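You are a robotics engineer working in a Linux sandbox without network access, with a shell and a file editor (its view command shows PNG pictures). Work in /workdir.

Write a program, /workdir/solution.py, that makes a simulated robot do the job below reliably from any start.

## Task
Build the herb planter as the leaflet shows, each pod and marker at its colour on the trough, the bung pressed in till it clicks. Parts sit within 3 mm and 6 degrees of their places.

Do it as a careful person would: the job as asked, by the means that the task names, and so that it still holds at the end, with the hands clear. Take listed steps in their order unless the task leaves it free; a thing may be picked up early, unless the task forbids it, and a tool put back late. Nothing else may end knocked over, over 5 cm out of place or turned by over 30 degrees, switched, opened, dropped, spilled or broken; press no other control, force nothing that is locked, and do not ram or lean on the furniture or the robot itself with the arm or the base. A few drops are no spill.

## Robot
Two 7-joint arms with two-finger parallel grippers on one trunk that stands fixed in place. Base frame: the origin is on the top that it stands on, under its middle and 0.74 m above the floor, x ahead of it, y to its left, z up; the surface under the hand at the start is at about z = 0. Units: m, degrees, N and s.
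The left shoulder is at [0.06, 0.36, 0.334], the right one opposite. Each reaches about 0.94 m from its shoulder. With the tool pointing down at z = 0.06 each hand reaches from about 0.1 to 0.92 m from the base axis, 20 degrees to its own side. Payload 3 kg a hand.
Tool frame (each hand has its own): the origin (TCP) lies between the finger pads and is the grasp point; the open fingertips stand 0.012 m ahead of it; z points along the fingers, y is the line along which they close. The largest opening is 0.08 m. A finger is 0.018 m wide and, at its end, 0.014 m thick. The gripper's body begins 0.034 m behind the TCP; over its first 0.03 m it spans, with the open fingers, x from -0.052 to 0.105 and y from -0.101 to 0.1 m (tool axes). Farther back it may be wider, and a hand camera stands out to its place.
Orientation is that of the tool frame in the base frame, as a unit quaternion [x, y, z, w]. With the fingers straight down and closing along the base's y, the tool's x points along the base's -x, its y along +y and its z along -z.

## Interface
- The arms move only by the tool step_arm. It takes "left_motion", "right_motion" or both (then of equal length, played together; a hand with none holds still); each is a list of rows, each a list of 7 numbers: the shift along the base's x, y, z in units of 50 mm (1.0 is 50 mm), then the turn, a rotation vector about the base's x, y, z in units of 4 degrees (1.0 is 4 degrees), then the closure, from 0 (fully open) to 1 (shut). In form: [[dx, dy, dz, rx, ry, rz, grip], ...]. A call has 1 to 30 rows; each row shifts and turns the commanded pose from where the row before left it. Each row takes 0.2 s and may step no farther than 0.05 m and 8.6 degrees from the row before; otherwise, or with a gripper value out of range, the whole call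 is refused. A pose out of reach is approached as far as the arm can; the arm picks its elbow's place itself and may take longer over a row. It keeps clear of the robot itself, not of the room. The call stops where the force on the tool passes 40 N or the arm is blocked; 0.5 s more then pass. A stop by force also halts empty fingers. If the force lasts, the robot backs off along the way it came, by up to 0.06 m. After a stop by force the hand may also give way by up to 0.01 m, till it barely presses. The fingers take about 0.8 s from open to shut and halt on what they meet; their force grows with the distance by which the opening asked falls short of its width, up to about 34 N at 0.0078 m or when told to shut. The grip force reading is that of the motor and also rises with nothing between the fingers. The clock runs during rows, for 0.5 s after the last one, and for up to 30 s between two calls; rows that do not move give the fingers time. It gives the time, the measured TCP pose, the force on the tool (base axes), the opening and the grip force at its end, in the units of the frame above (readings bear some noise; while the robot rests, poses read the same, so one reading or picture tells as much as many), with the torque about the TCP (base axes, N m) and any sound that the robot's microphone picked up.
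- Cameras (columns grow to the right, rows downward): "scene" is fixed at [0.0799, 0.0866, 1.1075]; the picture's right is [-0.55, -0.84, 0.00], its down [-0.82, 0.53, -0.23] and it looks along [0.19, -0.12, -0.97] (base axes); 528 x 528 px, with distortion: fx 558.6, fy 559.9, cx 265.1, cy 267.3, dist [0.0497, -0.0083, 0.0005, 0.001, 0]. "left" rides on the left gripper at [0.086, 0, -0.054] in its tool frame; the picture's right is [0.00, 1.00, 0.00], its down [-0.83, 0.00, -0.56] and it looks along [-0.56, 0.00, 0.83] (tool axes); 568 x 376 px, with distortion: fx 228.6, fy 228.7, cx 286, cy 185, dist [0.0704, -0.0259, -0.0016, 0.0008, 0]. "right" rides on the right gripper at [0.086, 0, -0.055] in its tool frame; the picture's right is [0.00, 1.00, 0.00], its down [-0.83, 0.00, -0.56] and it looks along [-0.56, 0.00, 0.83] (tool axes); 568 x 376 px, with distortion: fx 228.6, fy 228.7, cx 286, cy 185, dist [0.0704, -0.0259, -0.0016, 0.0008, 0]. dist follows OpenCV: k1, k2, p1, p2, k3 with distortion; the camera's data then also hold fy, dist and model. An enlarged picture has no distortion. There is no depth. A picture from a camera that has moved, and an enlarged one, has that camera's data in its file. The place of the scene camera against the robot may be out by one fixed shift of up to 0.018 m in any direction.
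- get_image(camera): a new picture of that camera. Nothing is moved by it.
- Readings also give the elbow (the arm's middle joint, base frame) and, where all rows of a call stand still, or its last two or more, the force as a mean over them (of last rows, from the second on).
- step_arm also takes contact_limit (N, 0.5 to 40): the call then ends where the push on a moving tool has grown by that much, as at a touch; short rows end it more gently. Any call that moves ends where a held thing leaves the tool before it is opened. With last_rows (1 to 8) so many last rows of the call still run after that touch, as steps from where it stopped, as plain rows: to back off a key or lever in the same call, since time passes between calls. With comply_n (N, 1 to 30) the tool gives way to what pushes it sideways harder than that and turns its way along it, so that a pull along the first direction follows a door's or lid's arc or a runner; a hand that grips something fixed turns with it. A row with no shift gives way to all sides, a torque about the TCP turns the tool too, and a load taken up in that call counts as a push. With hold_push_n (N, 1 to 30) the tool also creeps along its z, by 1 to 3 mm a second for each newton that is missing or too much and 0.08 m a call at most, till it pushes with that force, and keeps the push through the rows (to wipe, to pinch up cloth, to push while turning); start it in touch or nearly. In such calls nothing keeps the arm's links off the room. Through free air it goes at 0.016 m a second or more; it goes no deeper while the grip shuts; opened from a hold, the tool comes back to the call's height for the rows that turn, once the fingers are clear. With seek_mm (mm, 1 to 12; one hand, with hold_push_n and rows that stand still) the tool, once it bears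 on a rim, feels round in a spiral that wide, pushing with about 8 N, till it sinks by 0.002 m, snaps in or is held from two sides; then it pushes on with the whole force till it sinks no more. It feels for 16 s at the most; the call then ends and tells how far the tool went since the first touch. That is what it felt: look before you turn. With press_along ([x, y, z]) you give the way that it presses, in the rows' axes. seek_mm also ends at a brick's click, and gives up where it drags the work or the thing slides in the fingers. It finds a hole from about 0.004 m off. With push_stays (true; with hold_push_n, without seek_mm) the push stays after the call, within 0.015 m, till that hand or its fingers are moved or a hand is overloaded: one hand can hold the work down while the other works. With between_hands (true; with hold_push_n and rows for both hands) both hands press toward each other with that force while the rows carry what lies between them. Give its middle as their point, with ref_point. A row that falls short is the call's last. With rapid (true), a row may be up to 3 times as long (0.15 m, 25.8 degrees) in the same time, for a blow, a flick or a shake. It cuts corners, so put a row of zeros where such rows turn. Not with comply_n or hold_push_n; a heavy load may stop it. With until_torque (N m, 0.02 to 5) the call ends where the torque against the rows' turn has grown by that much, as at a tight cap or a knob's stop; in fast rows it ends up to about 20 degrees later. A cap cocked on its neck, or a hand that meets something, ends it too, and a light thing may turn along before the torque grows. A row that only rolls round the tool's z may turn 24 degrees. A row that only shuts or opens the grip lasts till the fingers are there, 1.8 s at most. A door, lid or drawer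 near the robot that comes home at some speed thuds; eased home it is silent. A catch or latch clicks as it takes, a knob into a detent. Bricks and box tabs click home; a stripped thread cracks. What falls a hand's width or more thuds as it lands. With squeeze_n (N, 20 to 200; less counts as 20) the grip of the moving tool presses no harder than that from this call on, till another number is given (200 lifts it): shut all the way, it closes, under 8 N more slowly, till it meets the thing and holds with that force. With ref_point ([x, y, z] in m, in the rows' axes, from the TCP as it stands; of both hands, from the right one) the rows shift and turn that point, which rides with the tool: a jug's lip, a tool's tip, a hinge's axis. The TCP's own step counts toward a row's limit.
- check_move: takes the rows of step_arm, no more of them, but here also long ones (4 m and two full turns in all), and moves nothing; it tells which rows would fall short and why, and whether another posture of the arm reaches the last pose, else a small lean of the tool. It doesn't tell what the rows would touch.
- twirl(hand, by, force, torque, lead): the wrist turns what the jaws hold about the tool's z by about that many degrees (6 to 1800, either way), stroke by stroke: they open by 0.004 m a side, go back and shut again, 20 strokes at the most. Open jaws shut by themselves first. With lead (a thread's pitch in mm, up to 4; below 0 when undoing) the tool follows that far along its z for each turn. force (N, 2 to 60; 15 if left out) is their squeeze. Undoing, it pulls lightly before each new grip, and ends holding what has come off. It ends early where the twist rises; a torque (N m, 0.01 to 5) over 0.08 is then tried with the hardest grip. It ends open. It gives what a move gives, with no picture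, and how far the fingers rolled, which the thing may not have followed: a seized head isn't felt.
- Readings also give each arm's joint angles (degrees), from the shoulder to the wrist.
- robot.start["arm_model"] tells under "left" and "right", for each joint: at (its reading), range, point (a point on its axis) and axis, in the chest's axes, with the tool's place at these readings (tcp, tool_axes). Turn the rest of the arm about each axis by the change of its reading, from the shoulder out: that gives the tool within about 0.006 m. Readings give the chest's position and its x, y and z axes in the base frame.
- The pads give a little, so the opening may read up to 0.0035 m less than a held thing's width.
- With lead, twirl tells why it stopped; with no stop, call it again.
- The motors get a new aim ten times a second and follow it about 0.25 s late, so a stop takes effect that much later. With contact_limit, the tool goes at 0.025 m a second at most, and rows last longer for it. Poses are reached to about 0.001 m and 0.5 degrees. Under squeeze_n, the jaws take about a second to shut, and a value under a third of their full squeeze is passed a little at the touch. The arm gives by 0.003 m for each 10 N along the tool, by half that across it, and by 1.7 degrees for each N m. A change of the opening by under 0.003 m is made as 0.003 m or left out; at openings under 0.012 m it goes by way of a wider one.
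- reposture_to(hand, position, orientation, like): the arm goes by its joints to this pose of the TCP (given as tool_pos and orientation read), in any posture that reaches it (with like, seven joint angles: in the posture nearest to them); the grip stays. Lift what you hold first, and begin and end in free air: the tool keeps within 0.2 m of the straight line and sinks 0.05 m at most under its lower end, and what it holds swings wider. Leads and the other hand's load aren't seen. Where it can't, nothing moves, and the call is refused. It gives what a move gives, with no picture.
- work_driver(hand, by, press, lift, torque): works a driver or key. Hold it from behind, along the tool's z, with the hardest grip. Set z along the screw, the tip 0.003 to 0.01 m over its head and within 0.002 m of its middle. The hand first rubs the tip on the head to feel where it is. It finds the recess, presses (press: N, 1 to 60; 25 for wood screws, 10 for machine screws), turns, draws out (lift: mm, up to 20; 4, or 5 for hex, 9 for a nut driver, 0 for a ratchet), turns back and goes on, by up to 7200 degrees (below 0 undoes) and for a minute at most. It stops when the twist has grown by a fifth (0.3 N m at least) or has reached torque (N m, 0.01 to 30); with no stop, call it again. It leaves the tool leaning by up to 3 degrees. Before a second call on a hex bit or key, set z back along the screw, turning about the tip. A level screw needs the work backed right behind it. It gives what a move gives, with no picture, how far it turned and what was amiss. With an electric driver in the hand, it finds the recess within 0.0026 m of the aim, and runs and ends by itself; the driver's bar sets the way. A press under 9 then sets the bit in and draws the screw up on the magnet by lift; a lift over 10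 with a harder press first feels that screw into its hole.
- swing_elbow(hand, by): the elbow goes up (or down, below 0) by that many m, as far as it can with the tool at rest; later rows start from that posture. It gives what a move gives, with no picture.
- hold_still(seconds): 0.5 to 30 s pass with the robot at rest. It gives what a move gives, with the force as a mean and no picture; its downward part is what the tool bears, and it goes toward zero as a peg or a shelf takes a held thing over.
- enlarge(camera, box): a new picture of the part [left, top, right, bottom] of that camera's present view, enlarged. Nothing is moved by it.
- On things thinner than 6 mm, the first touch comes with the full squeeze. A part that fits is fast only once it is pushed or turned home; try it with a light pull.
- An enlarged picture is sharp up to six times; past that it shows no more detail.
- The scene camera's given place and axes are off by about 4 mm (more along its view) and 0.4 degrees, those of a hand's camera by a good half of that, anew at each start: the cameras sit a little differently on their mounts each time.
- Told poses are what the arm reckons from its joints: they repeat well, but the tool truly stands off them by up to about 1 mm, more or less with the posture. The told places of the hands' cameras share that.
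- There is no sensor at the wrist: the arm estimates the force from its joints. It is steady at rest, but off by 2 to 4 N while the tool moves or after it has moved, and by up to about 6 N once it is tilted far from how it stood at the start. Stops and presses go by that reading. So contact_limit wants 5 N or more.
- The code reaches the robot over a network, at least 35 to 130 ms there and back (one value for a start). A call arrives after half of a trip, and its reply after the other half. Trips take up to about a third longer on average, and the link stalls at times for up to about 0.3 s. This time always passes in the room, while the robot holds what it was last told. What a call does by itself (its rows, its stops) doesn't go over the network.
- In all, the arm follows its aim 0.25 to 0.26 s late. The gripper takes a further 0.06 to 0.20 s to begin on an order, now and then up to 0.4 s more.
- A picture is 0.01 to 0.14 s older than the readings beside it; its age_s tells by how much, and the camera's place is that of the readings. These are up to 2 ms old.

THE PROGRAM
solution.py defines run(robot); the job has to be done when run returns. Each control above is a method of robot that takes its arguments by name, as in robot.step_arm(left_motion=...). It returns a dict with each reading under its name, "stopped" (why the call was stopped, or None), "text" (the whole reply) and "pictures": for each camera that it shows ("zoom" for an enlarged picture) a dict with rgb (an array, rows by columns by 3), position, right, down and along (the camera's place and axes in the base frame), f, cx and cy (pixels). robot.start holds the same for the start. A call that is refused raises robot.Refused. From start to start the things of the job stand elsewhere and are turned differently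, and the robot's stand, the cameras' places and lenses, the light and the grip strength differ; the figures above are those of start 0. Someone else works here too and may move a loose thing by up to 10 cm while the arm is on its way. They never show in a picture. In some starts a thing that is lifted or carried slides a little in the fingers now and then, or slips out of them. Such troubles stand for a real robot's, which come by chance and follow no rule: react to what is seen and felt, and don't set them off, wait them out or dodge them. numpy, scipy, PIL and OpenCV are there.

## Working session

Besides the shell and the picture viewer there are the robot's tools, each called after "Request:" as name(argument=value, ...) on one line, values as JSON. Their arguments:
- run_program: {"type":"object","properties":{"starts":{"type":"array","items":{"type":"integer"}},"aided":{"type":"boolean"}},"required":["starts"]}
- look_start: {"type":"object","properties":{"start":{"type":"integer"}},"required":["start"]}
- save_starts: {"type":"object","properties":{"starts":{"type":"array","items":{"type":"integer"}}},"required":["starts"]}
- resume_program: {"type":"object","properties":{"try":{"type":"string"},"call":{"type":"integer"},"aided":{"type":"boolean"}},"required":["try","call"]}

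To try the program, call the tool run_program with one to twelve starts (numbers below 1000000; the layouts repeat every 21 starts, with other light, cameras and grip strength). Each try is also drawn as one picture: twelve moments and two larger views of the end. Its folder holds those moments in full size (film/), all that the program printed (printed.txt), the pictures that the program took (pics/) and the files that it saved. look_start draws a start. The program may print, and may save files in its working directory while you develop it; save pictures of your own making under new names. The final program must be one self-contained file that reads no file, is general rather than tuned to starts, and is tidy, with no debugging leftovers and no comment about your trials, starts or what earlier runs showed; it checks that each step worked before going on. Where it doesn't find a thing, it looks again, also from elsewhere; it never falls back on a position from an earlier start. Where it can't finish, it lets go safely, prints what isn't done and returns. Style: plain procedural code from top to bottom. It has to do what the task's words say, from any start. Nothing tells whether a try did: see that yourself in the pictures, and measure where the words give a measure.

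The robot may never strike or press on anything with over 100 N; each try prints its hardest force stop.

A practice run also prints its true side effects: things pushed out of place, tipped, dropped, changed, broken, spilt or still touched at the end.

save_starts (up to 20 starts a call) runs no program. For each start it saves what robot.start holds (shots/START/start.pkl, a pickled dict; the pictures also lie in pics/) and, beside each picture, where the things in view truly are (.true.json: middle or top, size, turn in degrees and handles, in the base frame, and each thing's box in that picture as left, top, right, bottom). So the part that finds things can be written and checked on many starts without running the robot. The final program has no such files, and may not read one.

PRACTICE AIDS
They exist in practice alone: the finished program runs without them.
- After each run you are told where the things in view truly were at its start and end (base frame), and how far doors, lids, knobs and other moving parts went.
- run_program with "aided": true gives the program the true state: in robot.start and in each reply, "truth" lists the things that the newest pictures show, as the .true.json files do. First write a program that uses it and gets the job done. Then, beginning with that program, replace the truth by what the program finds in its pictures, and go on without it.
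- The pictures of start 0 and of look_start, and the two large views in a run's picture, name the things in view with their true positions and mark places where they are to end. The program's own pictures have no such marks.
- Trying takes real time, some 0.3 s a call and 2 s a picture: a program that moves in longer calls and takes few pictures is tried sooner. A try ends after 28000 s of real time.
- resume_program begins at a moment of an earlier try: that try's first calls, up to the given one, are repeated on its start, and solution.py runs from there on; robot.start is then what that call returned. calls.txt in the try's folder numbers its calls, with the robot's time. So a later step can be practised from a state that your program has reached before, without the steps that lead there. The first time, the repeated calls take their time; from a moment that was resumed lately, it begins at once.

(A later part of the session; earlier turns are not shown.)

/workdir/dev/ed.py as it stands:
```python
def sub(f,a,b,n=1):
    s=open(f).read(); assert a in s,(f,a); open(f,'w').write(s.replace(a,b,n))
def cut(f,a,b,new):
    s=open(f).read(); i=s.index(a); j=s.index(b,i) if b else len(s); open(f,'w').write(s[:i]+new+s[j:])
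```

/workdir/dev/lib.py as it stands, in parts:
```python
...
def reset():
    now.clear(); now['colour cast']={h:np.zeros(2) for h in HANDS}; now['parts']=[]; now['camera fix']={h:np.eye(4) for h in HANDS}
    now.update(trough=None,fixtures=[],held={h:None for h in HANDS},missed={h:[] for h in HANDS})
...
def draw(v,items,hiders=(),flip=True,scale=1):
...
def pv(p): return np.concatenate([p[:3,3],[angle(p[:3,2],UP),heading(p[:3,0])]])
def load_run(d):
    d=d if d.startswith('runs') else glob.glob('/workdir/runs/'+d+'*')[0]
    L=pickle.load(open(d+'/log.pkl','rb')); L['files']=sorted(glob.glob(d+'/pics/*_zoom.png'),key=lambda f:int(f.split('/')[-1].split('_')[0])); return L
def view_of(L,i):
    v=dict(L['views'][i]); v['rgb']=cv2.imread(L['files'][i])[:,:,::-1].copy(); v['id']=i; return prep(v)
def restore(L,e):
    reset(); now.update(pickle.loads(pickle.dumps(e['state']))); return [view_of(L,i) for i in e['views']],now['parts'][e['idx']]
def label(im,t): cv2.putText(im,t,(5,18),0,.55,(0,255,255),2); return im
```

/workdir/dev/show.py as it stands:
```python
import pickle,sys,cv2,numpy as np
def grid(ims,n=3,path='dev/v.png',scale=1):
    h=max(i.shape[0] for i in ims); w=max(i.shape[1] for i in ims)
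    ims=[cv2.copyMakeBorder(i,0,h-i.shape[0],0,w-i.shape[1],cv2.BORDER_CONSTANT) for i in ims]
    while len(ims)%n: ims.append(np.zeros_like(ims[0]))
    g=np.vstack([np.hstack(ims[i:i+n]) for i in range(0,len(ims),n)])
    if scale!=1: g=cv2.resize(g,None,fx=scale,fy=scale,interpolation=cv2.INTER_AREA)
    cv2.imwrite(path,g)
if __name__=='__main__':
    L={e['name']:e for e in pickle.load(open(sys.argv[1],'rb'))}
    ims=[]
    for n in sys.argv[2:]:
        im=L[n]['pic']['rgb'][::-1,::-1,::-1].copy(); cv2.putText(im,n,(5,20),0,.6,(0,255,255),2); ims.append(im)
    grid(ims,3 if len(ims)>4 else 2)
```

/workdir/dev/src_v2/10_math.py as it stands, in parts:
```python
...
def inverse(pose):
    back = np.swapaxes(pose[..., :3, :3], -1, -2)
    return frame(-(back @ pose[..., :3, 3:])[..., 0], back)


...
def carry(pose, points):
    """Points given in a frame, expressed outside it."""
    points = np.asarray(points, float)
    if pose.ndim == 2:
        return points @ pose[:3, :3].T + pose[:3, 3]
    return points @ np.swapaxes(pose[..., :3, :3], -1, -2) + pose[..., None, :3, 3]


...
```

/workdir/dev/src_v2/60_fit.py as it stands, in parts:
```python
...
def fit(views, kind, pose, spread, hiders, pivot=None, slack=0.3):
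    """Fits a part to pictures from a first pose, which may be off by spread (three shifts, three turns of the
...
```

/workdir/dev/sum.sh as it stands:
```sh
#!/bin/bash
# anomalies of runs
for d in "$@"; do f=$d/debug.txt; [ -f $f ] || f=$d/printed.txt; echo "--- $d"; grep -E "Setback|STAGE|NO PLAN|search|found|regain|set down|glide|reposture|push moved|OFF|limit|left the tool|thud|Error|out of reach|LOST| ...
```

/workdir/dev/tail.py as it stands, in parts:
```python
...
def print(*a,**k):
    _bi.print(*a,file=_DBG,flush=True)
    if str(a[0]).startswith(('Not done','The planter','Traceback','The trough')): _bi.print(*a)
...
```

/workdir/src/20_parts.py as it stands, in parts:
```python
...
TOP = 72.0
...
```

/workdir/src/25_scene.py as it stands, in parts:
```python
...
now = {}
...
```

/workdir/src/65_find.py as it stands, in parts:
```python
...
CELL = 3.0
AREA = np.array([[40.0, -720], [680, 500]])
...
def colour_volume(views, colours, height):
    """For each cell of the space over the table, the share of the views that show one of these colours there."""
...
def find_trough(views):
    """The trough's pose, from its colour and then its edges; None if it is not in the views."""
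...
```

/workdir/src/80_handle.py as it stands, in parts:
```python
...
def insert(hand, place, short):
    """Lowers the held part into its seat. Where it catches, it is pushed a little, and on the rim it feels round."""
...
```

```bash
cd /workdir && W=135 dev/sum.sh runs/030_start{2,7} | grep -v "push moved" | head -90
```

```text
--- runs/030_start2
[ 421  79] == NO PLAN
Setback: the dome cannot be taken as it seems to lie.
[ 421  79] search dome [592.13 -37.74  26.25]
[ 468  83]   found (array([525.27,  50.45,  39.88, 101.64,  88.49]), '0.30')
[ 468  83] == dome: right cost 43 lean 11 yaw 178 at [525.  50.  40. 102.  88.] STAGE (6s)
Setback: the dome has to be taken another way.
[ 494  84] == NO PLAN
Setback: the dome cannot be taken as it seems to lie.
[ 494  84] search dome [558.08  38.24  29.99]
[ 566  92]   found (array([371.13, -67.78,  79.96,   0.02,   7.61]), '0.43')
[ 723 115]    reposture False [ -36.  -26.   64.  157. -140.  -19.   -5.] [ 58.  18.  14. 127. -46.  37. -70.]
[ 726 115]    reposture False [ -36.  -26.   64.  157. -140.  -19.   -5.] [ 21.  -4.  30. 142. -93.  10. -38.]
[ 806 126]      stopped: stopped in row 4 (left hand): the force on the tool passed its limit at 40 N (the readings are from after the 
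[ 834 128]      stopped: stopped in row 7 (right hand): the held thing left the tool 
Setback: the tube has slipped out of the fingers.
[ 840 128] search tube [ 328.64 -253.27  144.42]
[ 846 132]   found (array([ 329.64, -254.33,   17.26,    0.08,  -44.08]), '0.42')
[ 846 133]    confirm 0.47 [  9.99   9.43  -7.82   8.61 -10.47  -0.97] OFF
[ 850 134]    confirm 0.50 [-4.67 10.83 -6.84 11.82 -2.02 -0.02] OFF
Setback: the tube does not show at its seat.
[ 858 136] search tube [ 330.06 -255.11   60.63]
[ 867 140]   found (array([ 329.54, -253.87,   18.65,    0.08,   -0.48]), '0.38')
[ 867 141]    confirm 0.43 [  4.98   0.06 -10.35  -0.62  -9.18  -0.31] OFF
[ 872 142]    confirm 0.49 [ 12.4    4.51  -3.5    3.07 -15.97   0.72] OFF
[ 877 143]    confirm 0.39 [  5.3    0.84 -16.81   0.52  -7.28  -0.03] OFF
Setback: the tube does not show at its seat.
[ 881 144] search tube [ 329.55 -253.78   60.66]
[ 889 148]   found (array([ 329.51, -254.01,   18.6 ,    0.26,  -26.07]), '0.40')
[ 889 149]    confirm 0.47 [ 10.33  -2.21  -0.93   0.66 -13.24  -0.58] OFF
[ 893 150]    confirm 0.52 [  7.14  11.33  -5.18  11.05 -10.02   0.69] OFF
[ 898 151]    confirm 0.37 [  6.45   1.26 -16.33   1.87  -7.85   0.16] OFF
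Setback: the tube does not show at its seat.
[ 901 152] search tube [ 329.5  -254.42   60.6 ]
[ 910 156]   found (array([ 329.73, -254.23,   18.59,    0.28,  -13.7 ]), '0.38')
[ 910 157]    confirm 0.59 [  7.91  10.97 -19.26   7.53  -7.44   0.25] OFF
[ 915 158]    confirm 0.48 [  6.6    7.12  -5.75   6.2  -11.38   0.61] OFF
[ 921 159]    confirm 0.38 [  4.84  -4.47 -16.54  -2.89  -6.99  -0.15] OFF
Setback: the tube does not show at its seat.
[ 924 160] search tube [ 329.63 -254.39   60.52]
[ 933 164]   found (array([ 329.68, -254.15,   18.52,    0.29,  -19.9 ]), '0.40')
[ 933 165]    confirm 0.49 [  9.18  -4.29  -9.78  -1.7  -11.78  -0.3 ] OFF
[ 936 166]    confirm 0.46 [  5.21  11.15  -7.07   9.42 -11.77   1.05] OFF
[ 941 167]    confirm 0.38 [  4.63  -2.65 -18.44  -1.29  -6.22  -0.12] OFF
Setback: the tube does not show at its seat.
[ 945 168] search tube [ 329.54 -254.34   60.42]
[ 953 172]   found (array([ 329.79, -254.09,   18.48,    0.23,  -20.59]), '0.40')
[ 953 173]    confirm 0.45 [ 10.61  -0.26  -7.92   0.17 -10.47  -0.59] OFF
[ 959 174]    confirm 0.40 [  4.41  -6.28  -4.59  -0.16 -12.98  -0.9 ] OFF
[ 964 175]    confirm 0.37 [ -0.89   2.09 -19.1    2.1   -2.33  -0.06] OFF
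Setback: the tube does not show at its seat.
[ 967 176] search tube [ 329.73 -254.28   60.57]
[ 976 180]   found (array([ 329.53, -254.32,   18.52,    0.31,  -16.82]), '0.42')
[ 976 181]    confirm 0.56 [  1.29   0.92 -14.96   0.96  -4.07  -0.29] OFF
[ 979 182]    confirm 0.51 [ -0.36   4.02 -16.88   3.05  -3.37   0.06] OFF
[ 985 183]    confirm 0.37 [  3.94   1.86 -16.97   1.61  -6.26  -0.22] OFF
Setback: the tube does not show at its seat.
[ 988 184] search tube [ 329.57 -254.54   60.7 ]
[ 997 188]   found (array([ 329.93, -254.48,   18.74,    0.25,  -36.4 ]), '0.40')
[ 997 189]    confirm 0.51 [ 10.13   4.39  -9.52   5.26 -10.88  -0.55] OFF
[1002 190]    confirm 0.45 [  2.58  -0.68 -12.82   3.22  -6.01  -0.21] OFF
Setback: the tube does not show at its seat.
[1011 192] search tube [ 329.76 -254.65   60.62]
[1019 196]   found (array([ 329.88, -253.72,   18.61,    0.22,  -35.45]), '0.38')
[1019 197]    confirm 0.55 [  4.19  -1.75 -15.64   0.65  -5.46  -0.11] OFF
[1025 198]    confirm 0.50 [  2.95  11.72 -15.42  11.63  -7.25   0.92] OFF
[1030 199]    confirm 0.37 [  1.75   3.4  -18.86   5.35  -5.75  -0.48] OFF
Setback: the tube does not show at its seat.
Not done: tube, float, post, post, bar.
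--- runs/030_start7
[ 224  41]      stopped: stopped in row 7 (left hand): the held thing left the tool 
Setback: the basket has slipped out of the fingers.
[ 227  41] search basket [ 372.1  -207.35  131.57]
[ 239  45]   found (array([371.  , -75.28, 136.75, 179.97,  41.52]), '0.47')
[ 239  45] == basket: right cost 50 lean 53 yaw -78 at [371. -75. 137. 180.  42.] STAGE (7s)
Setback: the fingers did not close on the basket.
[ 266  47] == basket: right cost 51 lean 45 yaw -100 at [370. -75. 136. 180. 170.] STAGE (7s)
Setback: the fingers did not close on the basket.
[ 288  49] == basket: right cost 50 lean 39 yaw 88 at [369. -80. 136. 174. 164.] STAGE (7s)
Setback: the fingers did not close on the basket.
[ 319  51] == basket: left cost 57 lean 45 yaw -87 at [371. -75. 136. 180. -12.] STAGE (7s)
Setback: the fingers did not close on the basket.
[ 358  53] == basket: left cost 55 lean 49 yaw -112 at [ 371.  -81.  137.  176. -174.] STAGE (9s)
Setback: the basket has to be taken another way.
Setback: the basket is not where it was.
[ 428  60] search basket [ 164.9  -176.16   23.64]
[ 441  64]   found (array([ 207.59, -205.54,   66.71,  174.88,  147.91]), '0.29')
[ 441  64] == basket: right cost 52 lean 49 yaw -81 at [ 208. -206.   67.  175.  148.] STAGE (10s)
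Setback: the basket is not where it was.
[ 466  65] search basket [ 208.89 -203.46   39.32]
```

```bash
cd /workdir && cat dev/ov.py; sed -n '1,3p' runs/030_start2/debug.txt | cut -c1-420;  sed -n '1,3p' runs/030_start7/debug.txt | cut -c1-420; sed -n '/^\[ 1[5-9][0-9] /,/^\[ 24/p' runs/030_start7/debug.txt | cut -c1-140 | tail -22; grep -A14 "== tube" runs/030_start2/debug.txt | cut -c1-140
```

```text
exec(open('/workdir/dev/lib.py').read())
L=load_run(sys.argv[1]); ims=[]
for i in map(int,sys.argv[2:]):
    i-=1; E=[e for e in L['fits'] if e['views'][-1]==i or (i in e['views'] and e['tag']!='refit')]
    reset(); now.update(L['world']); v=view_of(L,i); items=[]
    for e in E:
        restore(L,e); items.append(('trough',e['result'][1]) if e['tag']=='trough' else (e['kind'],e['result'][1] if 'result' in e else e['pose']))
    ims.append(label(draw(v,items),str(i+1)+' '+' '.join(e['tag'] for e in E)))
grid(ims,3 if len(ims)>4 else 2)
[  38  16] survey ['green', 'purple', 'yellow'] [ 362.66 -132.86   -0.65    0.14  -91.32] {'left': array([-0.01,  0.52, -0.82, -0.07, -0.13,  0.06]), 'right': array([ 2.36, -1.69,  1.14,  0.13, -0.09,  0.02])}
    plate 0.75 | basket 0.57 | basket 0.55 | basket 0.49 | green pod 0.53 | purple pod 0.53 | yellow pod 0.70 | dome 0.61 t15 | dome 0.46 | dome 0.30 t135 | green marker 0.68 | purple marker 0.68 | yellow marker 0.57 | bung 0.57 | tube 0.50 | float 0.72 | post 0.88 | post 0.75 | bar 0.91
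[  38  16] == plate: left cost 14 lean 0 yaw 174 at [ 258. -111.    9.    0.  -96.]  (0s)
[  44  18] survey ['green', 'purple', 'yellow'] [ 363.25 -142.93    0.12    0.1   -89.99] {'left': array([ 0.09,  1.97,  0.53,  0.05,  0.15, -0.15]), 'right': array([ 1.41, -0.82, -0.53,  0.08, -0.25, -0.01])}
    plate 0.71 | basket 0.57 | basket 0.54 | basket 0.49 | green pod 0.53 | purple pod 0.53 | yellow pod 0.65 | dome 0.63 t14 | dome 0.63 | dome 0.59 | green marker 0.74 | purple marker 0.67 | yellow marker 0.62 | bung 0.58 | tube 0.56 | float 0.78 | post 0.91 | post 0.75 | bar 0.79
[  44  18] == plate: left cost 8 lean 0 yaw 155 at [ 222. -165.   10.    0. -115.]  (0s)
[ 411  58]    refit 0.26 (was 0.47) [-12.01   7.47   5.71] tilt 86.7 free 0.26/86.5
Setback: the basket has to be taken another way.
[ 411  58] == basket: left cost 33 lean 49 yaw 149 at [ 141. -162.   23.   87.   59.]  (1s)
[ 417  59]    refit 0.26 (was 0.47) [ 0.16  0.24 -1.2 ] tilt 86.3 free 0.26/86.3
[ 423  60]    refit 0.25 (was 0.47) [-0.02  0.01  0.75] tilt 86.2 free 0.23/85.8
Setback: the basket is not where it was.
[ 428  60] search basket [ 164.9  -176.16   23.64]
[ 441  64]   found (array([ 207.59, -205.54,   66.71,  174.88,  147.91]), '0.29')
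[ 441  64] == basket: right cost 52 lean 49 yaw -81 at [ 208. -206.   67.  175.  148.] STAGE (10s)
[ 466  65]    refit 0.21 (was 0.29) [-3.87 -0.74  2.64] tilt 177.2 free 0.21/177.2
Setback: the basket is not where it was.
[ 466  65] search basket [ 208.89 -203.46   39.32]
[ 476  69]   found (array([ 228.08, -214.17,   30.27,   94.8 , -121.66]), '0.51')
[ 476  69] == basket: left cost 40 lean 35 yaw -32 at [ 228. -214.   30.   95. -122.] STAGE (11s)
[ 504  70]    refit 0.56 (was 0.51) [ 1.33 -1.71  1.33] tilt 96.2 free 0.56/96.2
[ 509  71]    refit 0.53 (was 0.51) [-0.14 -0.01  0.19] tilt 96.4 free 0.53/96.6
[ 518  71]    held 49.8 [ 0.63 -0.13 -0.03 -0.11  0.04 -0.18]
[ 525  72]    in hand 0.88 bottom [-1.1   0.31  0.59] top [-0.82  0.19  0.11] turn [-0.09 -0.58  0.09]
[ 531  73]    in hand 0.79 bottom [ 0.07 -0.   -0.06] top [ 0.05  0.08 -0.02] turn [ 0.03  0.04 -0.08]
[ 534  73]    sink left -0.0 F [-1.   1.2  1.1] off [ 0.2  -0.35] at [259.87  76.47  13.82] open 49.8
Not done: basket, green pod, purple pod, yellow pod, dome, dome, dome, green marker, purple marker, yellow marker, bung, tube, float, post, 
cpu 165
[ 807 126] == tube: right cost 18 lean 8 yaw -7 at [278. 225.  10.   0. -37.]  (2s)
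[ 822 127]    refit 0.56 (was 0.50) [-0.2  -1.35  0.35] tilt 0.0 free 0.56/0.8
[ 827 128]    refit 0.59 (was 0.50) [-0.18 -0.08  0.22] tilt 0.0 free 0.59/0.2
[ 834 128]      stopped: stopped in row 7 (right hand): the held thing left the tool 
[ 834 128]    held 19.5 [ 0.4   0.13 -0.3   0.1  -0.08  0.13]
Setback: the tube has slipped out of the fingers.
[ 840 128] search tube [ 328.64 -253.27  144.42]
[ 846 132]   found (array([ 329.64, -254.33,   17.26,    0.08,  -44.08]), '0.42')
[ 846 133]    trough 0.69 [0.81 0.58 1.11 0.1 ]
[ 846 133]    confirm 0.47 [  9.99   9.43  -7.82   8.61 -10.47  -0.97] OFF
[ 850 134]    trough 0.61 [-0.11 -0.07  0.24 -0.  ]
[ 850 134]    confirm 0.50 [-4.67 10.83 -6.84 11.82 -2.02 -0.02] OFF
[ 855 135]    trough 0.52 [ 0.06 -0.19  0.27 -0.05]
[ 855 135]    confirm 0.24 [-1.33  0.71  0.48  0.08 -0.02 -0.  ] 
[ 858 136]    trough 0.54 [-0.22 -0.19 -0.03  0.09]
```

View /workdir/runs/030_start2/film.png

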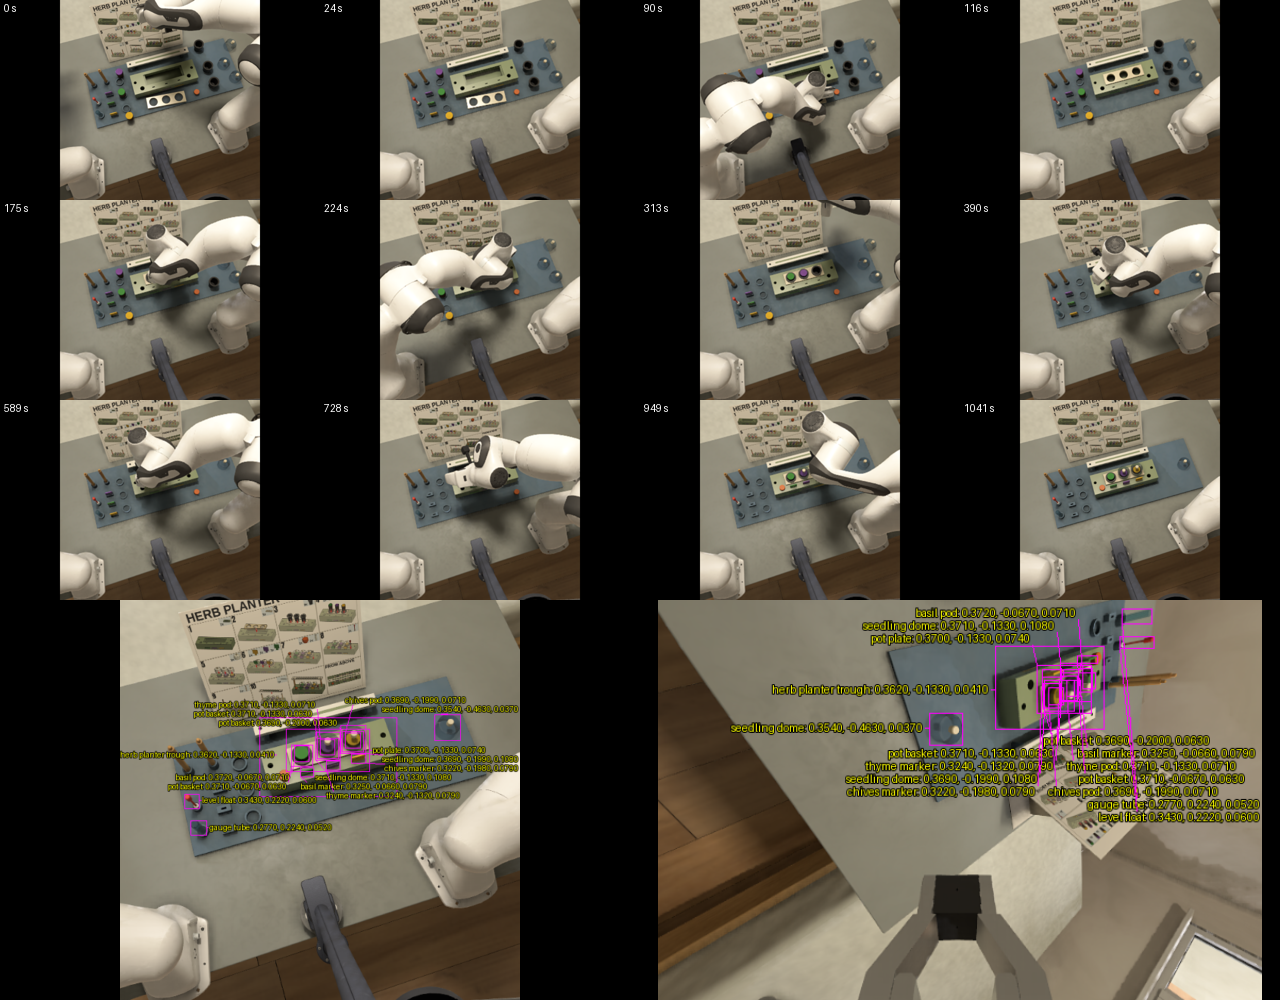

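```bash
cd /workdir && W=125 dev/sum.sh runs/030_start{15,16,18} | grep -v "push moved" | awk '/^---/{n=0} n++<27' ; for s in 15 16 18; do sed -n '2p' runs/030_start$s/debug.txt | cut -c1-420; done
```

```text
--- runs/030_start15
[ 285  63]    reposture False [ 64.  61.  21.  53.  -3.  66. -83.] [ 46.  18. -27.  82.  -2.  86. -56.]
[ 288  63]    reposture False [ 64.  61.  21.  53.  -3.  66. -83.] [ 54.  39.  -2.  68.  -4.  76. -69.]
[ 289  63]    reposture False [ 64.  61.  21.  53.  -3.  66. -83.] [ 60.  50.   7.  60.  -2.  72. -76.]
[ 290  63]    reposture False [ 64.  61.  21.  53.  -3.  66. -83.] [ 64.  55.  12.  56.  -1.  69. -80.]
[ 292  63]    glide [ 220.83 -418.84  156.52]
[ 550 109]      stopped: stopped in row 5 (right hand): the held thing left the tool 
Setback: the dome has slipped out of the fingers.
[ 556 109] search dome [ 333.19 -234.11  161.21]
[ 562 113]   found (array([  34.91, -232.87,   33.77,   97.62,   10.96]), '0.36')
[ 562 113] == NO PLAN
Setback: the dome cannot be taken as it seems to lie.
[ 562 113] search dome [  39.9  -258.66   30.25]
[ 604 115]    reposture True [ 63. -85.  46. 128. -43. 127.  29.] [ 96. -50.  45. 122. -46. 157.  64.]
[ 621 117]   found (array([ 231.49, -529.67,   10.62,    0.06,  110.55]), '0.61')
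[ 688 128]      stopped: stopped in row 7 (left hand): the held thing left the tool 
Setback: the green marker has slipped out of the fingers.
[ 692 128] search green marker [ 292.04 -102.45  147.31]
[ 700 132]   found (array([288.7 , 120.17,  10.9 ,   0.05, -92.37]), '0.62')
[ 807 148]    reposture False [ 20.  -1.  41. 132. -82.   8. -38.] [ -31.  -26.   83.  153. -144.  -24.   19.]
[ 809 148]    reposture False [ 20.  -1.  41. 132. -82.   8. -38.] [  -3.  -13.   60.  143. -111.   -8.  -12.]
[ 832 153]    reposture False [  65.   49.   16.   77.   -6.   59. -113.] [ 69.  28.   2. 112. -26.  37. -91.]
[ 833 153]    reposture False [  65.   49.   16.   77.   -6.   59. -113.] [  66.   39.   10.   94.  -16.   48. -102.]
[ 834 153]    reposture False [  65.   49.   16.   77.   -6.   59. -113.] [  65.   44.   14.   85.  -12.   53. -107.]
[ 836 153]    glide [ 215.38 -351.97  120.34]
[ 881 159]      stopped: stopped in row 3 (left hand): the force on the tool passed its limit at 42 N (the readings are from 
Setback: the tube has to be taken another way.
--- runs/030_start16
Setback: the dome has turned in the fingers.
[ 601 112]    reposture False [ -31.  -27.   61.  159. -143.  -19.    1.] [ 48.  18.  24. 128. -49.  40. -65.]
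[ 603 112]    reposture False [ -31.  -27.   61.  159. -143.  -19.    1.] [ 11.  -4.  41. 144. -96.  11. -32.]
Setback: the bung is not where it was.
[ 643 119] search bung [ 251.13 -287.85   22.06]
[ 657 123]   found (array([ 250.7 , -286.51,   10.6 ,    0.01,  153.08]), '0.29')
Setback: the bung is not where it was.
[ 678 125] search bung [ 250.99 -287.82   21.96]
[ 692 129]   found (array([ 250.65, -286.85,   10.36,    0.01,  153.12]), '0.28')
Setback: the bung is not where it was.
[ 714 131] search bung [ 251.07 -287.88   21.92]
[ 728 135]   found (array([ 254.87, -286.04,   13.4 ,   14.08,  -88.11]), '0.29')
Setback: the bung is not where it was.
[ 750 137] search bung [ 251.82 -287.87   23.94]
[ 764 141]   found (array([ 254.82, -285.81,   13.31,   13.57,  -85.59]), '0.30')
Setback: the bung is not where it was.
[ 788 143] search bung [ 251.42 -287.87   23.91]
[ 801 147]   found (array([ 250.64, -286.67,   10.34,    0.01, -170.51]), '0.29')
Setback: the bung is not where it was.
[ 823 149] search bung [ 251.01 -287.91   21.74]
[ 836 153]   found (array([ 250.53, -286.73,   10.6 ,    0.01,  149.42]), '0.28')
Setback: the bung is not where it was.
[ 859 155] search bung [ 250.96 -287.96   21.96]
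[ 872 159]   found (array([ 250.87, -286.49,   10.29,    0.01,  137.62]), '0.30')
Setback: the bung is not where it was.
[ 892 161] search bung [ 250.84 -287.93   21.87]
--- runs/030_start18
[ 584 108] == tube: right cost 26 lean 23 yaw -25 at [183. 264.   9.   0. 140.] STAGE (12s)
[ 663 118] regain
Setback: the trough was not where it had been.
[ 692 124] regain
Setback: the trough was not where it had been.
[ 722 130] regain
[ 729 130]      stopped: stopped (right hand): the held thing left the tool {'heard': 'thud', 'stopped (right hand)': 'the he
[ 731 130]      stopped: None {'heard': 'thud'}
Setback: the trough was not where it had been.
[ 735 132] set down
Setback: the yellow marker has slipped out of the fingers.
[ 750 132] search yellow marker [ 300.91 -235.58  133.66]
[ 895 166]   found False
[ 895 166] search yellow marker [ 300.91 -235.58  133.66]
[1077 200]   found False
Setback: the yellow marker is nowhere to be seen.
[1077 200] search yellow marker [ 300.91 -235.58  133.66]
[1260 234]   found False
Setback: the yellow marker is nowhere to be seen.
[1260 234] search yellow marker [ 300.91 -235.58  133.66]
[1437 268]   found False
Setback: the yellow marker is nowhere to be seen.
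[1437 268] search yellow marker [ 300.91 -235.58  133.66]
[1625 302]   found False
Setback: the yellow marker is nowhere to be seen.
[1625 302] search yellow marker [ 300.91 -235.58  133.66]
    plate 0.65 | basket 0.47 | basket 0.44 | basket 0.40 | green pod 0.38 | purple pod 0.52 | yellow pod 0.67 | dome 0.60 | dome 0.57 | dome 0.30 t11 | green marker 0.47 | purple marker 0.42 | yellow marker 0.44 | bung 0.56 | tube 0.35 t11 | float 0.33 | post 0.80 | post 0.53 | bar 0.44
    plate 0.68 | basket 0.50 | basket 0.48 | basket 0.36 | green pod 0.47 | purple pod 0.50 | yellow pod 0.67 | dome 0.64 t14 | dome 0.59 | dome 0.55 | green marker 0.68 | purple marker 0.70 | yellow marker 0.60 | bung 0.52 | tube 0.47 | float 0.80 | post 0.85 | post 0.74 | bar 0.71
    plate 0.66 | basket 0.53 | basket 0.52 | basket 0.47 | green pod 0.52 | purple pod 0.56 | yellow pod 0.63 | dome 0.59 | dome 0.52 | dome 0.42 | green marker 0.65 | purple marker 0.70 | yellow marker 0.64 | bung 0.56 | tube 0.45 | float 0.73 | post 0.78 | post 0.71 | bar 0.88
```

```bash
cd /workdir && export OMP_NUM_THREADS=1 OPENBLAS_NUM_THREADS=1 && sed -n '/== yellow marker/,/^\[ 750/p' runs/030_start18/debug.txt | cut -c1-130 | head -14;  grep -A4 -m2 "== bung" runs/030_start16/debug.txt | cut -c1-130; sed -n '/^\[ 88/,$p' runs/030_start15/debug.txt | cut -c1-130 | head -50; cat > dev/ov2.py <<'P'
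exec(open('/workdir/dev/lib.py').read())
ims=[]; cache={}
for a in sys.argv[1:]:
    r,i=a.split(':'); L=cache.setdefault(r,None) or load_run(r); cache[r]=L
    i=int(i)-1; E=[e for e in L['fits'] if e['views'][-1]==i or (i in e['views'] and e['tag']!='refit')]
    reset(); now.update(L['world']); v=view_of(L,i); items=[]
    for e in E[-2:]:
        restore(L,e); items.append(('trough',e['result'][1]) if e['tag']=='trough' else (e['kind'],e['result'][1] if 'result' in e else e['pose']))
    ims.append(label(draw(v,items),a+' '+' '.join(e['tag'] for e in E[-2:])))
grid(ims,3 if len(ims)>4 else 2)
P
python3 dev/ov2.py 030_start18:117 030_start18:118 030_start16:119 030_start16:122
```

```text
[ 635 112] == yellow marker: right cost 26 lean 15 yaw 2 at [170. 199.  10.   0. -88.]  (1s)
[ 644 113]    refit 0.50 (was 0.64) [ 0.56 -0.86  0.98] tilt 0.0 free 0.50/0.2
[ 648 114]    refit 0.51 (was 0.64) [0.23 0.08 0.4 ] tilt 0.0 free 0.50/0.0
[ 657 114]    held 34.1 [ 0.   -0.57 -0.01 -0.29 -0.    0.07]
[ 660 116]    in hand 0.65 bottom [-1.25 -0.23  0.93] top [-0.73 -0.18  0.8 ] turn [ 0.08 -0.66  0.07]
[ 660 116]    trough 0.79 [-0.96 -0.23  0.4   0.09]
[ 663 118]    in hand 0.10 bottom [ 1.57  0.04 -0.63] top [ 1.   -0.01 -0.48] turn [-0.07  0.74 -0.04]
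[ 663 118]    trough 0.00 [0. 0. 0. 0.]
[ 663 118] regain
[ 676 120]   trough now [287.38 -87.18  -0.64   0.01 -88.18]
Setback: the trough was not where it had been.
[ 689 122]    in hand 0.64 bottom [-1.57 -0.1   0.62] top [-1.02  0.06  0.48] turn [ 0.21 -0.71  0.02]
[ 689 122]    trough 0.72 [ 1.13  0.11  0.31 -0.15]
[ 692 124]    in hand 0.07 bottom [ 1.46  0.04 -0.46] top [ 0.98 -0.04 -0.34] turn [-0.12  0.62 -0.07]
[ 619 117] == bung: left cost 16 lean 0 yaw -1 at [ 251. -287.   11.    0. -121.]  (1s)
[ 637 118]    refit 0.50 (was 0.52) [-0.21 -0.85  0.51] tilt 0.0 free 0.50/0.6
[ 641 119]    refit 0.46 (was 0.52) [ 0.42 -0.01  0.66] tilt 0.0 free 0.46/0.8
Setback: the bung is not where it was.
[ 643 119] search bung [ 251.13 -287.85   22.06]
--
[ 657 123] == bung: left cost 16 lean 0 yaw 3 at [ 251. -287.   11.    0.  153.]  (1s)
[ 672 124]    refit 0.48 (was 0.29) [ 0.29 -1.31  1.06] tilt 0.0 free 0.48/1.0
[ 676 125]    refit 0.44 (was 0.29) [ 0.17 -0.02  0.38] tilt 0.0 free 0.44/0.9
Setback: the bung is not where it was.
[ 678 125] search bung [ 250.99 -287.82   21.96]
[ 880 159]      stopped: stopped in row 16 (left hand): touch 
[ 880 159]    sink left 3.6 F [-1.2  1.4  1.2] off [ 0.59 -0.37] at  open 0.0
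[ 881 159]      stopped: stopped in row 3 (left hand): the force on the tool passed its limit at 42 N (the readings are from after
[ 881 159]    push moved [-0.4  1.  -3.1] F [-0.1  0.   3. ]
[ 883 159] == tube: left cost 18 lean 26 yaw 152 at [246. 195.   2.  11.  30.]  (2s)
[ 889 160]    refit 0.46 (was 0.35) [ 33.12 -11.76  12.88] tilt 30.8 free 0.45/31.2
Setback: the tube has to be taken another way.
[ 889 160] == tube: right cost 23 lean 1 yaw -5 at [279. 183.  15.  31. -95.]  (1s)
[ 904 161]    refit 0.51 (was 0.35) [-31.61   9.43  -1.69] tilt 18.9 free 0.51/18.3
Setback: the tube has to be taken another way.
[ 904 161] == tube: left cost 19 lean 11 yaw 163 at [247. 193.  13.  19.  73.]  (1s)
[ 918 162]    refit 0.54 (was 0.35) [ 24.68 -19.58  -0.35] tilt 17.4 free 0.54/16.8
Setback: the tube has to be taken another way.
[ 918 162] == tube: left cost 20 lean 17 yaw -33 at [ 272.  173.   12.   17. -123.]  (2s)
[ 929 163]    refit 0.54 (was 0.35) [-20.07  11.52  -0.82] tilt 12.2 free 0.54/12.0
Setback: the tube has to be taken another way.
[ 929 163] == tube: left cost 18 lean 20 yaw -17 at [252. 185.  12.  12.  57.]  (2s)
[ 940 164]    refit 0.43 (was 0.35) [-8.77  4.54  0.92] tilt 17.7 free 0.42/16.3
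[ 945 165]    refit 0.47 (was 0.35) [-5.57  2.5  -0.22] tilt 16.8 free 0.47/18.5
[ 953 165]    held 18.7 [ 0.18 -0.13 -0.08 -0.1  -0.01 -0.1 ]
[ 958 167]    in hand 0.44 bottom [-0.27  0.38 -0.21] top [-0.21  0.69 -0.21] turn [ 0.21 -0.04 -0.03]
[ 958 167]    trough 0.65 [ 0.52  0.33  0.46 -0.01]
[ 961 167]      stopped: stopped in row 8 (left hand): touch 
Setback: the left hand was held up on its way down.
[ 966 169]    in hand 0.47 bottom [ 2.25 -0.03  0.53] top [ 1.24 -0.64  0.67] turn [-0.42  0.7   0.06]
[ 966 169]    trough 0.67 [-0.38 -0.02 -0.44  0.03]
[ 969 169]      stopped: stopped in row 8 (left hand): touch 
Setback: the left hand was held up on its way down.
[ 974 171]    in hand 0.64 bottom [14.76 -0.57 -5.85] top [-10.54   0.16   1.99] turn [ 0.47 18.15 -0.16]
[ 974 171]    trough 0.68 [-0.29 -0.36 -0.12 -0.  ]
Setback: the tube has turned in the fingers.
[ 974 171] set down
Setback: the tube cannot be put there as it is held.
Setback: the tube cannot be put there as it is held.
Setback: the tube cannot be put there as it is held.
Setback: the tube cannot be put there as it is held.
[ 985 171]      stopped: stopped in row 15 (left hand): touch 
[ 985 171]    sink left 83.7 F [0.4 0.2 0.9] off [ 0.1 -0.4] at [123.1  -44.47  86.38] open 18.2
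[ 988 171] == tube: left cost 10 lean 0 yaw -165 at [ 293. -291.   72.    0.    0.]  (2s)
[ 993 172]    refit 0.44 (was 0.35) [ 1.01  1.27 -0.13] tilt 5.9 free 0.44/5.9
[ 996 173]    refit 0.44 (was 0.35) [ 0.28 -1.89  0.57] tilt 0.1 free 0.44/6.0
Setback: the fingers did not close on the tube.
[1006 173] == tube: left cost 14 lean 0 yaw 133 at [ 294. -292.   73.    0. -167.]  (2s)
[1012 174]    refit 0.41 (was 0.35) [-11.06  -0.86   2.96] tilt 21.9 free 0.41/21.7
Setback: the tube has to be taken another way.
[1012 174] == tube: left cost 14 lean 7 yaw 43 at [ 283. -293.   76.   22.  133.]  (1s)
[1021 175]    refit 0.25 (was 0.35) [-3.9  -0.91  0.77] tilt 27.0 free 0.25/27.1
[1025 176]    refit 0.24 (was 0.35) [-0.35 -0.02 -0.17] tilt 26.5 free 0.24/27.1
Setback: the tube is not where it was.
[1025 176] search tube [ 293.88 -281.51  114.02]
```

View /workdir/dev/v.png

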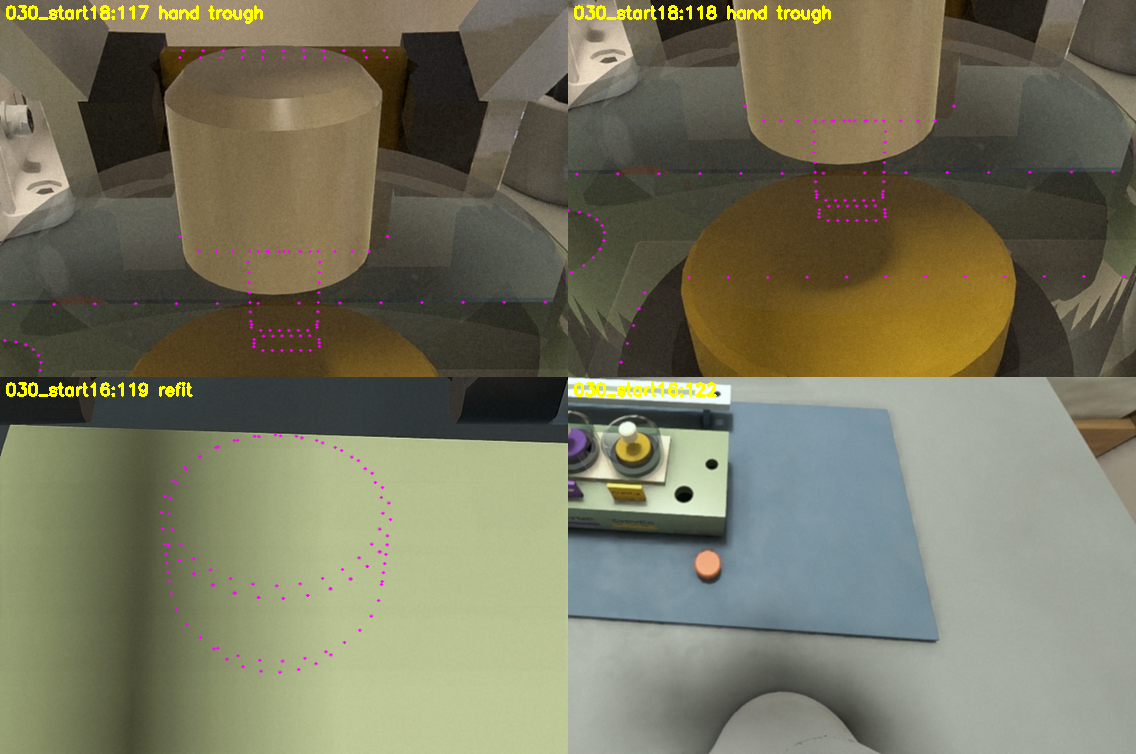

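```bash
cd /workdir && export OMP_NUM_THREADS=1 OPENBLAS_NUM_THREADS=1 && sed -n '1p' runs/030_start15/debug.txt | cut -c1-220; grep -A3 "566  92" runs/030_start2/debug.txt | cut -c1-120; python3 dev/ov2.py 030_start15:160 030_start15:163 030_start15:5 030_start2:133 030_start2:93 030_start2:127 030_start7:46 030_start15:166 030_start15:8
```

```text
[ 103  26] survey None [ 326.64 -236.05    0.78    0.01  -92.27] {'left': array([ 1.25,  1.67,  5.22, -0.09, -0.11, -0.  ]), 'right': array([ 0.8 ,  1.3 ,  1.17,  0.05,  0.01, -0.03])}
[ 566  92]   found (array([371.13, -67.78,  79.96,   0.02,   7.61]), '0.43')
[ 566  92] == dome: right cost 8 lean 7 yaw -127 at [371. -68.  80.   0.   8.]  (1s)
[ 584  93]    refit 0.51 (was 0.43) [0.97 0.4  2.38] tilt 0.0 free 0.50/0.8
[ 588  94]    refit 0.56 (was 0.43) [-0.15 -0.1   0.2 ] tilt 0.1 free 0.56/0.6
[ 596  94]    held 15.1 [ 0.35  0.04 -0.41  0.04 -0.02 -0.11]
```

View /workdir/dev/v.png

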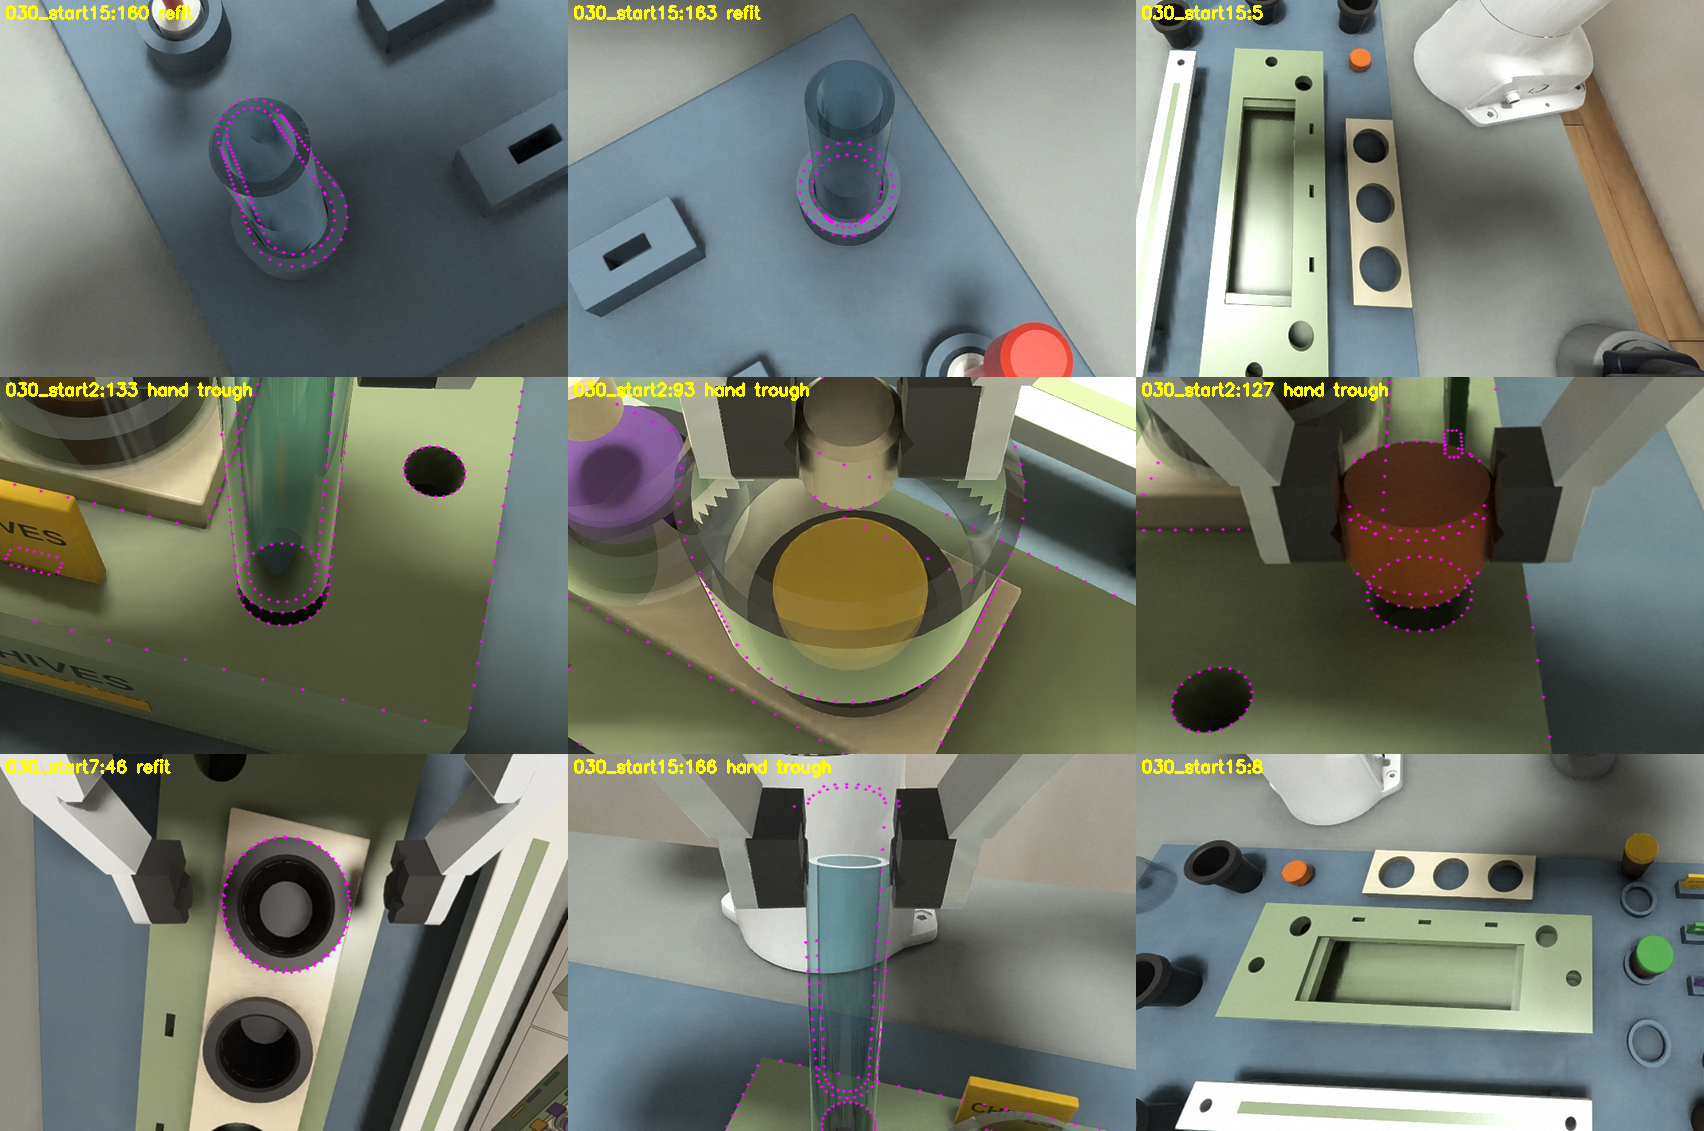

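```bash
cd /workdir && export OMP_NUM_THREADS=1 OPENBLAS_NUM_THREADS=1 && python3 - <<'P'
import sys; sys.path.insert(0,'dev')
from ed import *
sub('dev/lib.py',"glob.glob('/workdir/runs/'+d+'*')[0]","sorted(glob.glob('/workdir/runs/'+d+'*'))[0]")
P
cat > dev/h1.py <<'P'
exec(open('/workdir/dev/lib.py').read())
import cv2
for d in sorted(glob.glob('runs/030_*')+glob.glob('runs/029_*')):
    L=load_run(d); reset(); V=[view_of(L,i) for i in range(2)]
    volume = colour_volume(V, ['trough'], TOP)
    top = np.argwhere(cv2.blur(volume[int(TOP / (2 * CELL))], (5, 5)) > 0.4)[:, ::-1] * CELL + AREA[0]
    T=L['world']['trough']; loc=carry(inverse(T),np.c_[top,0*top[:,0]])
    t0=time.time(); P=find_trough(V)
    print(d[5:],len(top),np.percentile(loc[:,0],[2,50,98]).round(),loc[:,0].mean().round(),None if P is None else (pv(inverse(T)@P).round(),'%.2f'%fit(V,'trough',P,[1,1,1,.1,.1,.3],[],slack=1.5)[1]),'true %.2f'%fit(V,'trough',T,[4,4,1,.2,.2,1],[],slack=1.5)[1],'%.1f'%(time.time()-t0))
    if d.endswith('15'): grid([v['rgb'][::-1,::-1,::-1].copy() for v in V],2)
P
python3 dev/h1.py
```

```text
029_start11 3348 [-159.   30.  153.] 10.0 (array([-3.,  2., -2.,  0., -0.]), '0.68') true 0.66 1.1
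029_start12 3874 [-161.   16.  160.] 8.0 (array([-2., -0.,  2.,  0., -0.]), '0.76') true 0.75 1.1
029_start3 3774 [-157.  -11.  162.] -1.0 (array([ 0.,  2., -1.,  0., -0.]), '0.72') true 0.71 1.0
029_start4 3833 [-157.   23.  174.] 12.0 (array([ 0., -1., -0.,  0., -0.]), '0.73') true 0.73 1.1
029_start6 2967 [-155.   38.  158.] 20.0 (array([ 1., -1., -2.,  0.,  0.]), '0.65') true 0.63 1.0
029_start8 2958 [-159.  -18.  182.] -0.0 (array([-0., -1., -0.,  0.,  0.]), '0.60') true 0.60 1.1
030_start10 3307 [-161.   34.  157.] 9.0 (array([-2.,  6., -1.,  0.,  0.]), '0.64') true 0.64 1.1
030_start13 3614 [-160.   24.  160.] 8.0 (array([ 0., -1.,  1.,  0., -0.]), '0.63') true 0.63 1.1
030_start15 2706 [-152.   67.  166.] 46.0 (array([68., -3.,  0.,  0.,  0.]), '0.31') true 0.58 1.0
030_start16 3122 [-159.   51.  164.] 26.0 (array([-0.,  0.,  0.,  0.,  0.]), '0.62') true 0.62 1.0
030_start18 4003 [-158.    5.  156.] 1.0 (array([-2.,  2., -1.,  0., -0.]), '0.74') true 0.74 1.1
030_start19 3582 [-159.   29.  156.] 12.0 (array([-1.,  4., -1.,  0.,  0.]), '0.72') true 0.72 1.0
030_start2 3825 [-159.   15.  156.] 5.0 (array([-1., -1., -0.,  0.,  0.]), '0.70') true 0.70 1.1
030_start20 3736 [-161.   32.  159.] 11.0 (array([ 0., -1., -1.,  0., -0.]), '0.63') true 0.62 1.1
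030_start7 2810 [-158.   52.  160.] 34.0 None true 0.57 0.9
```

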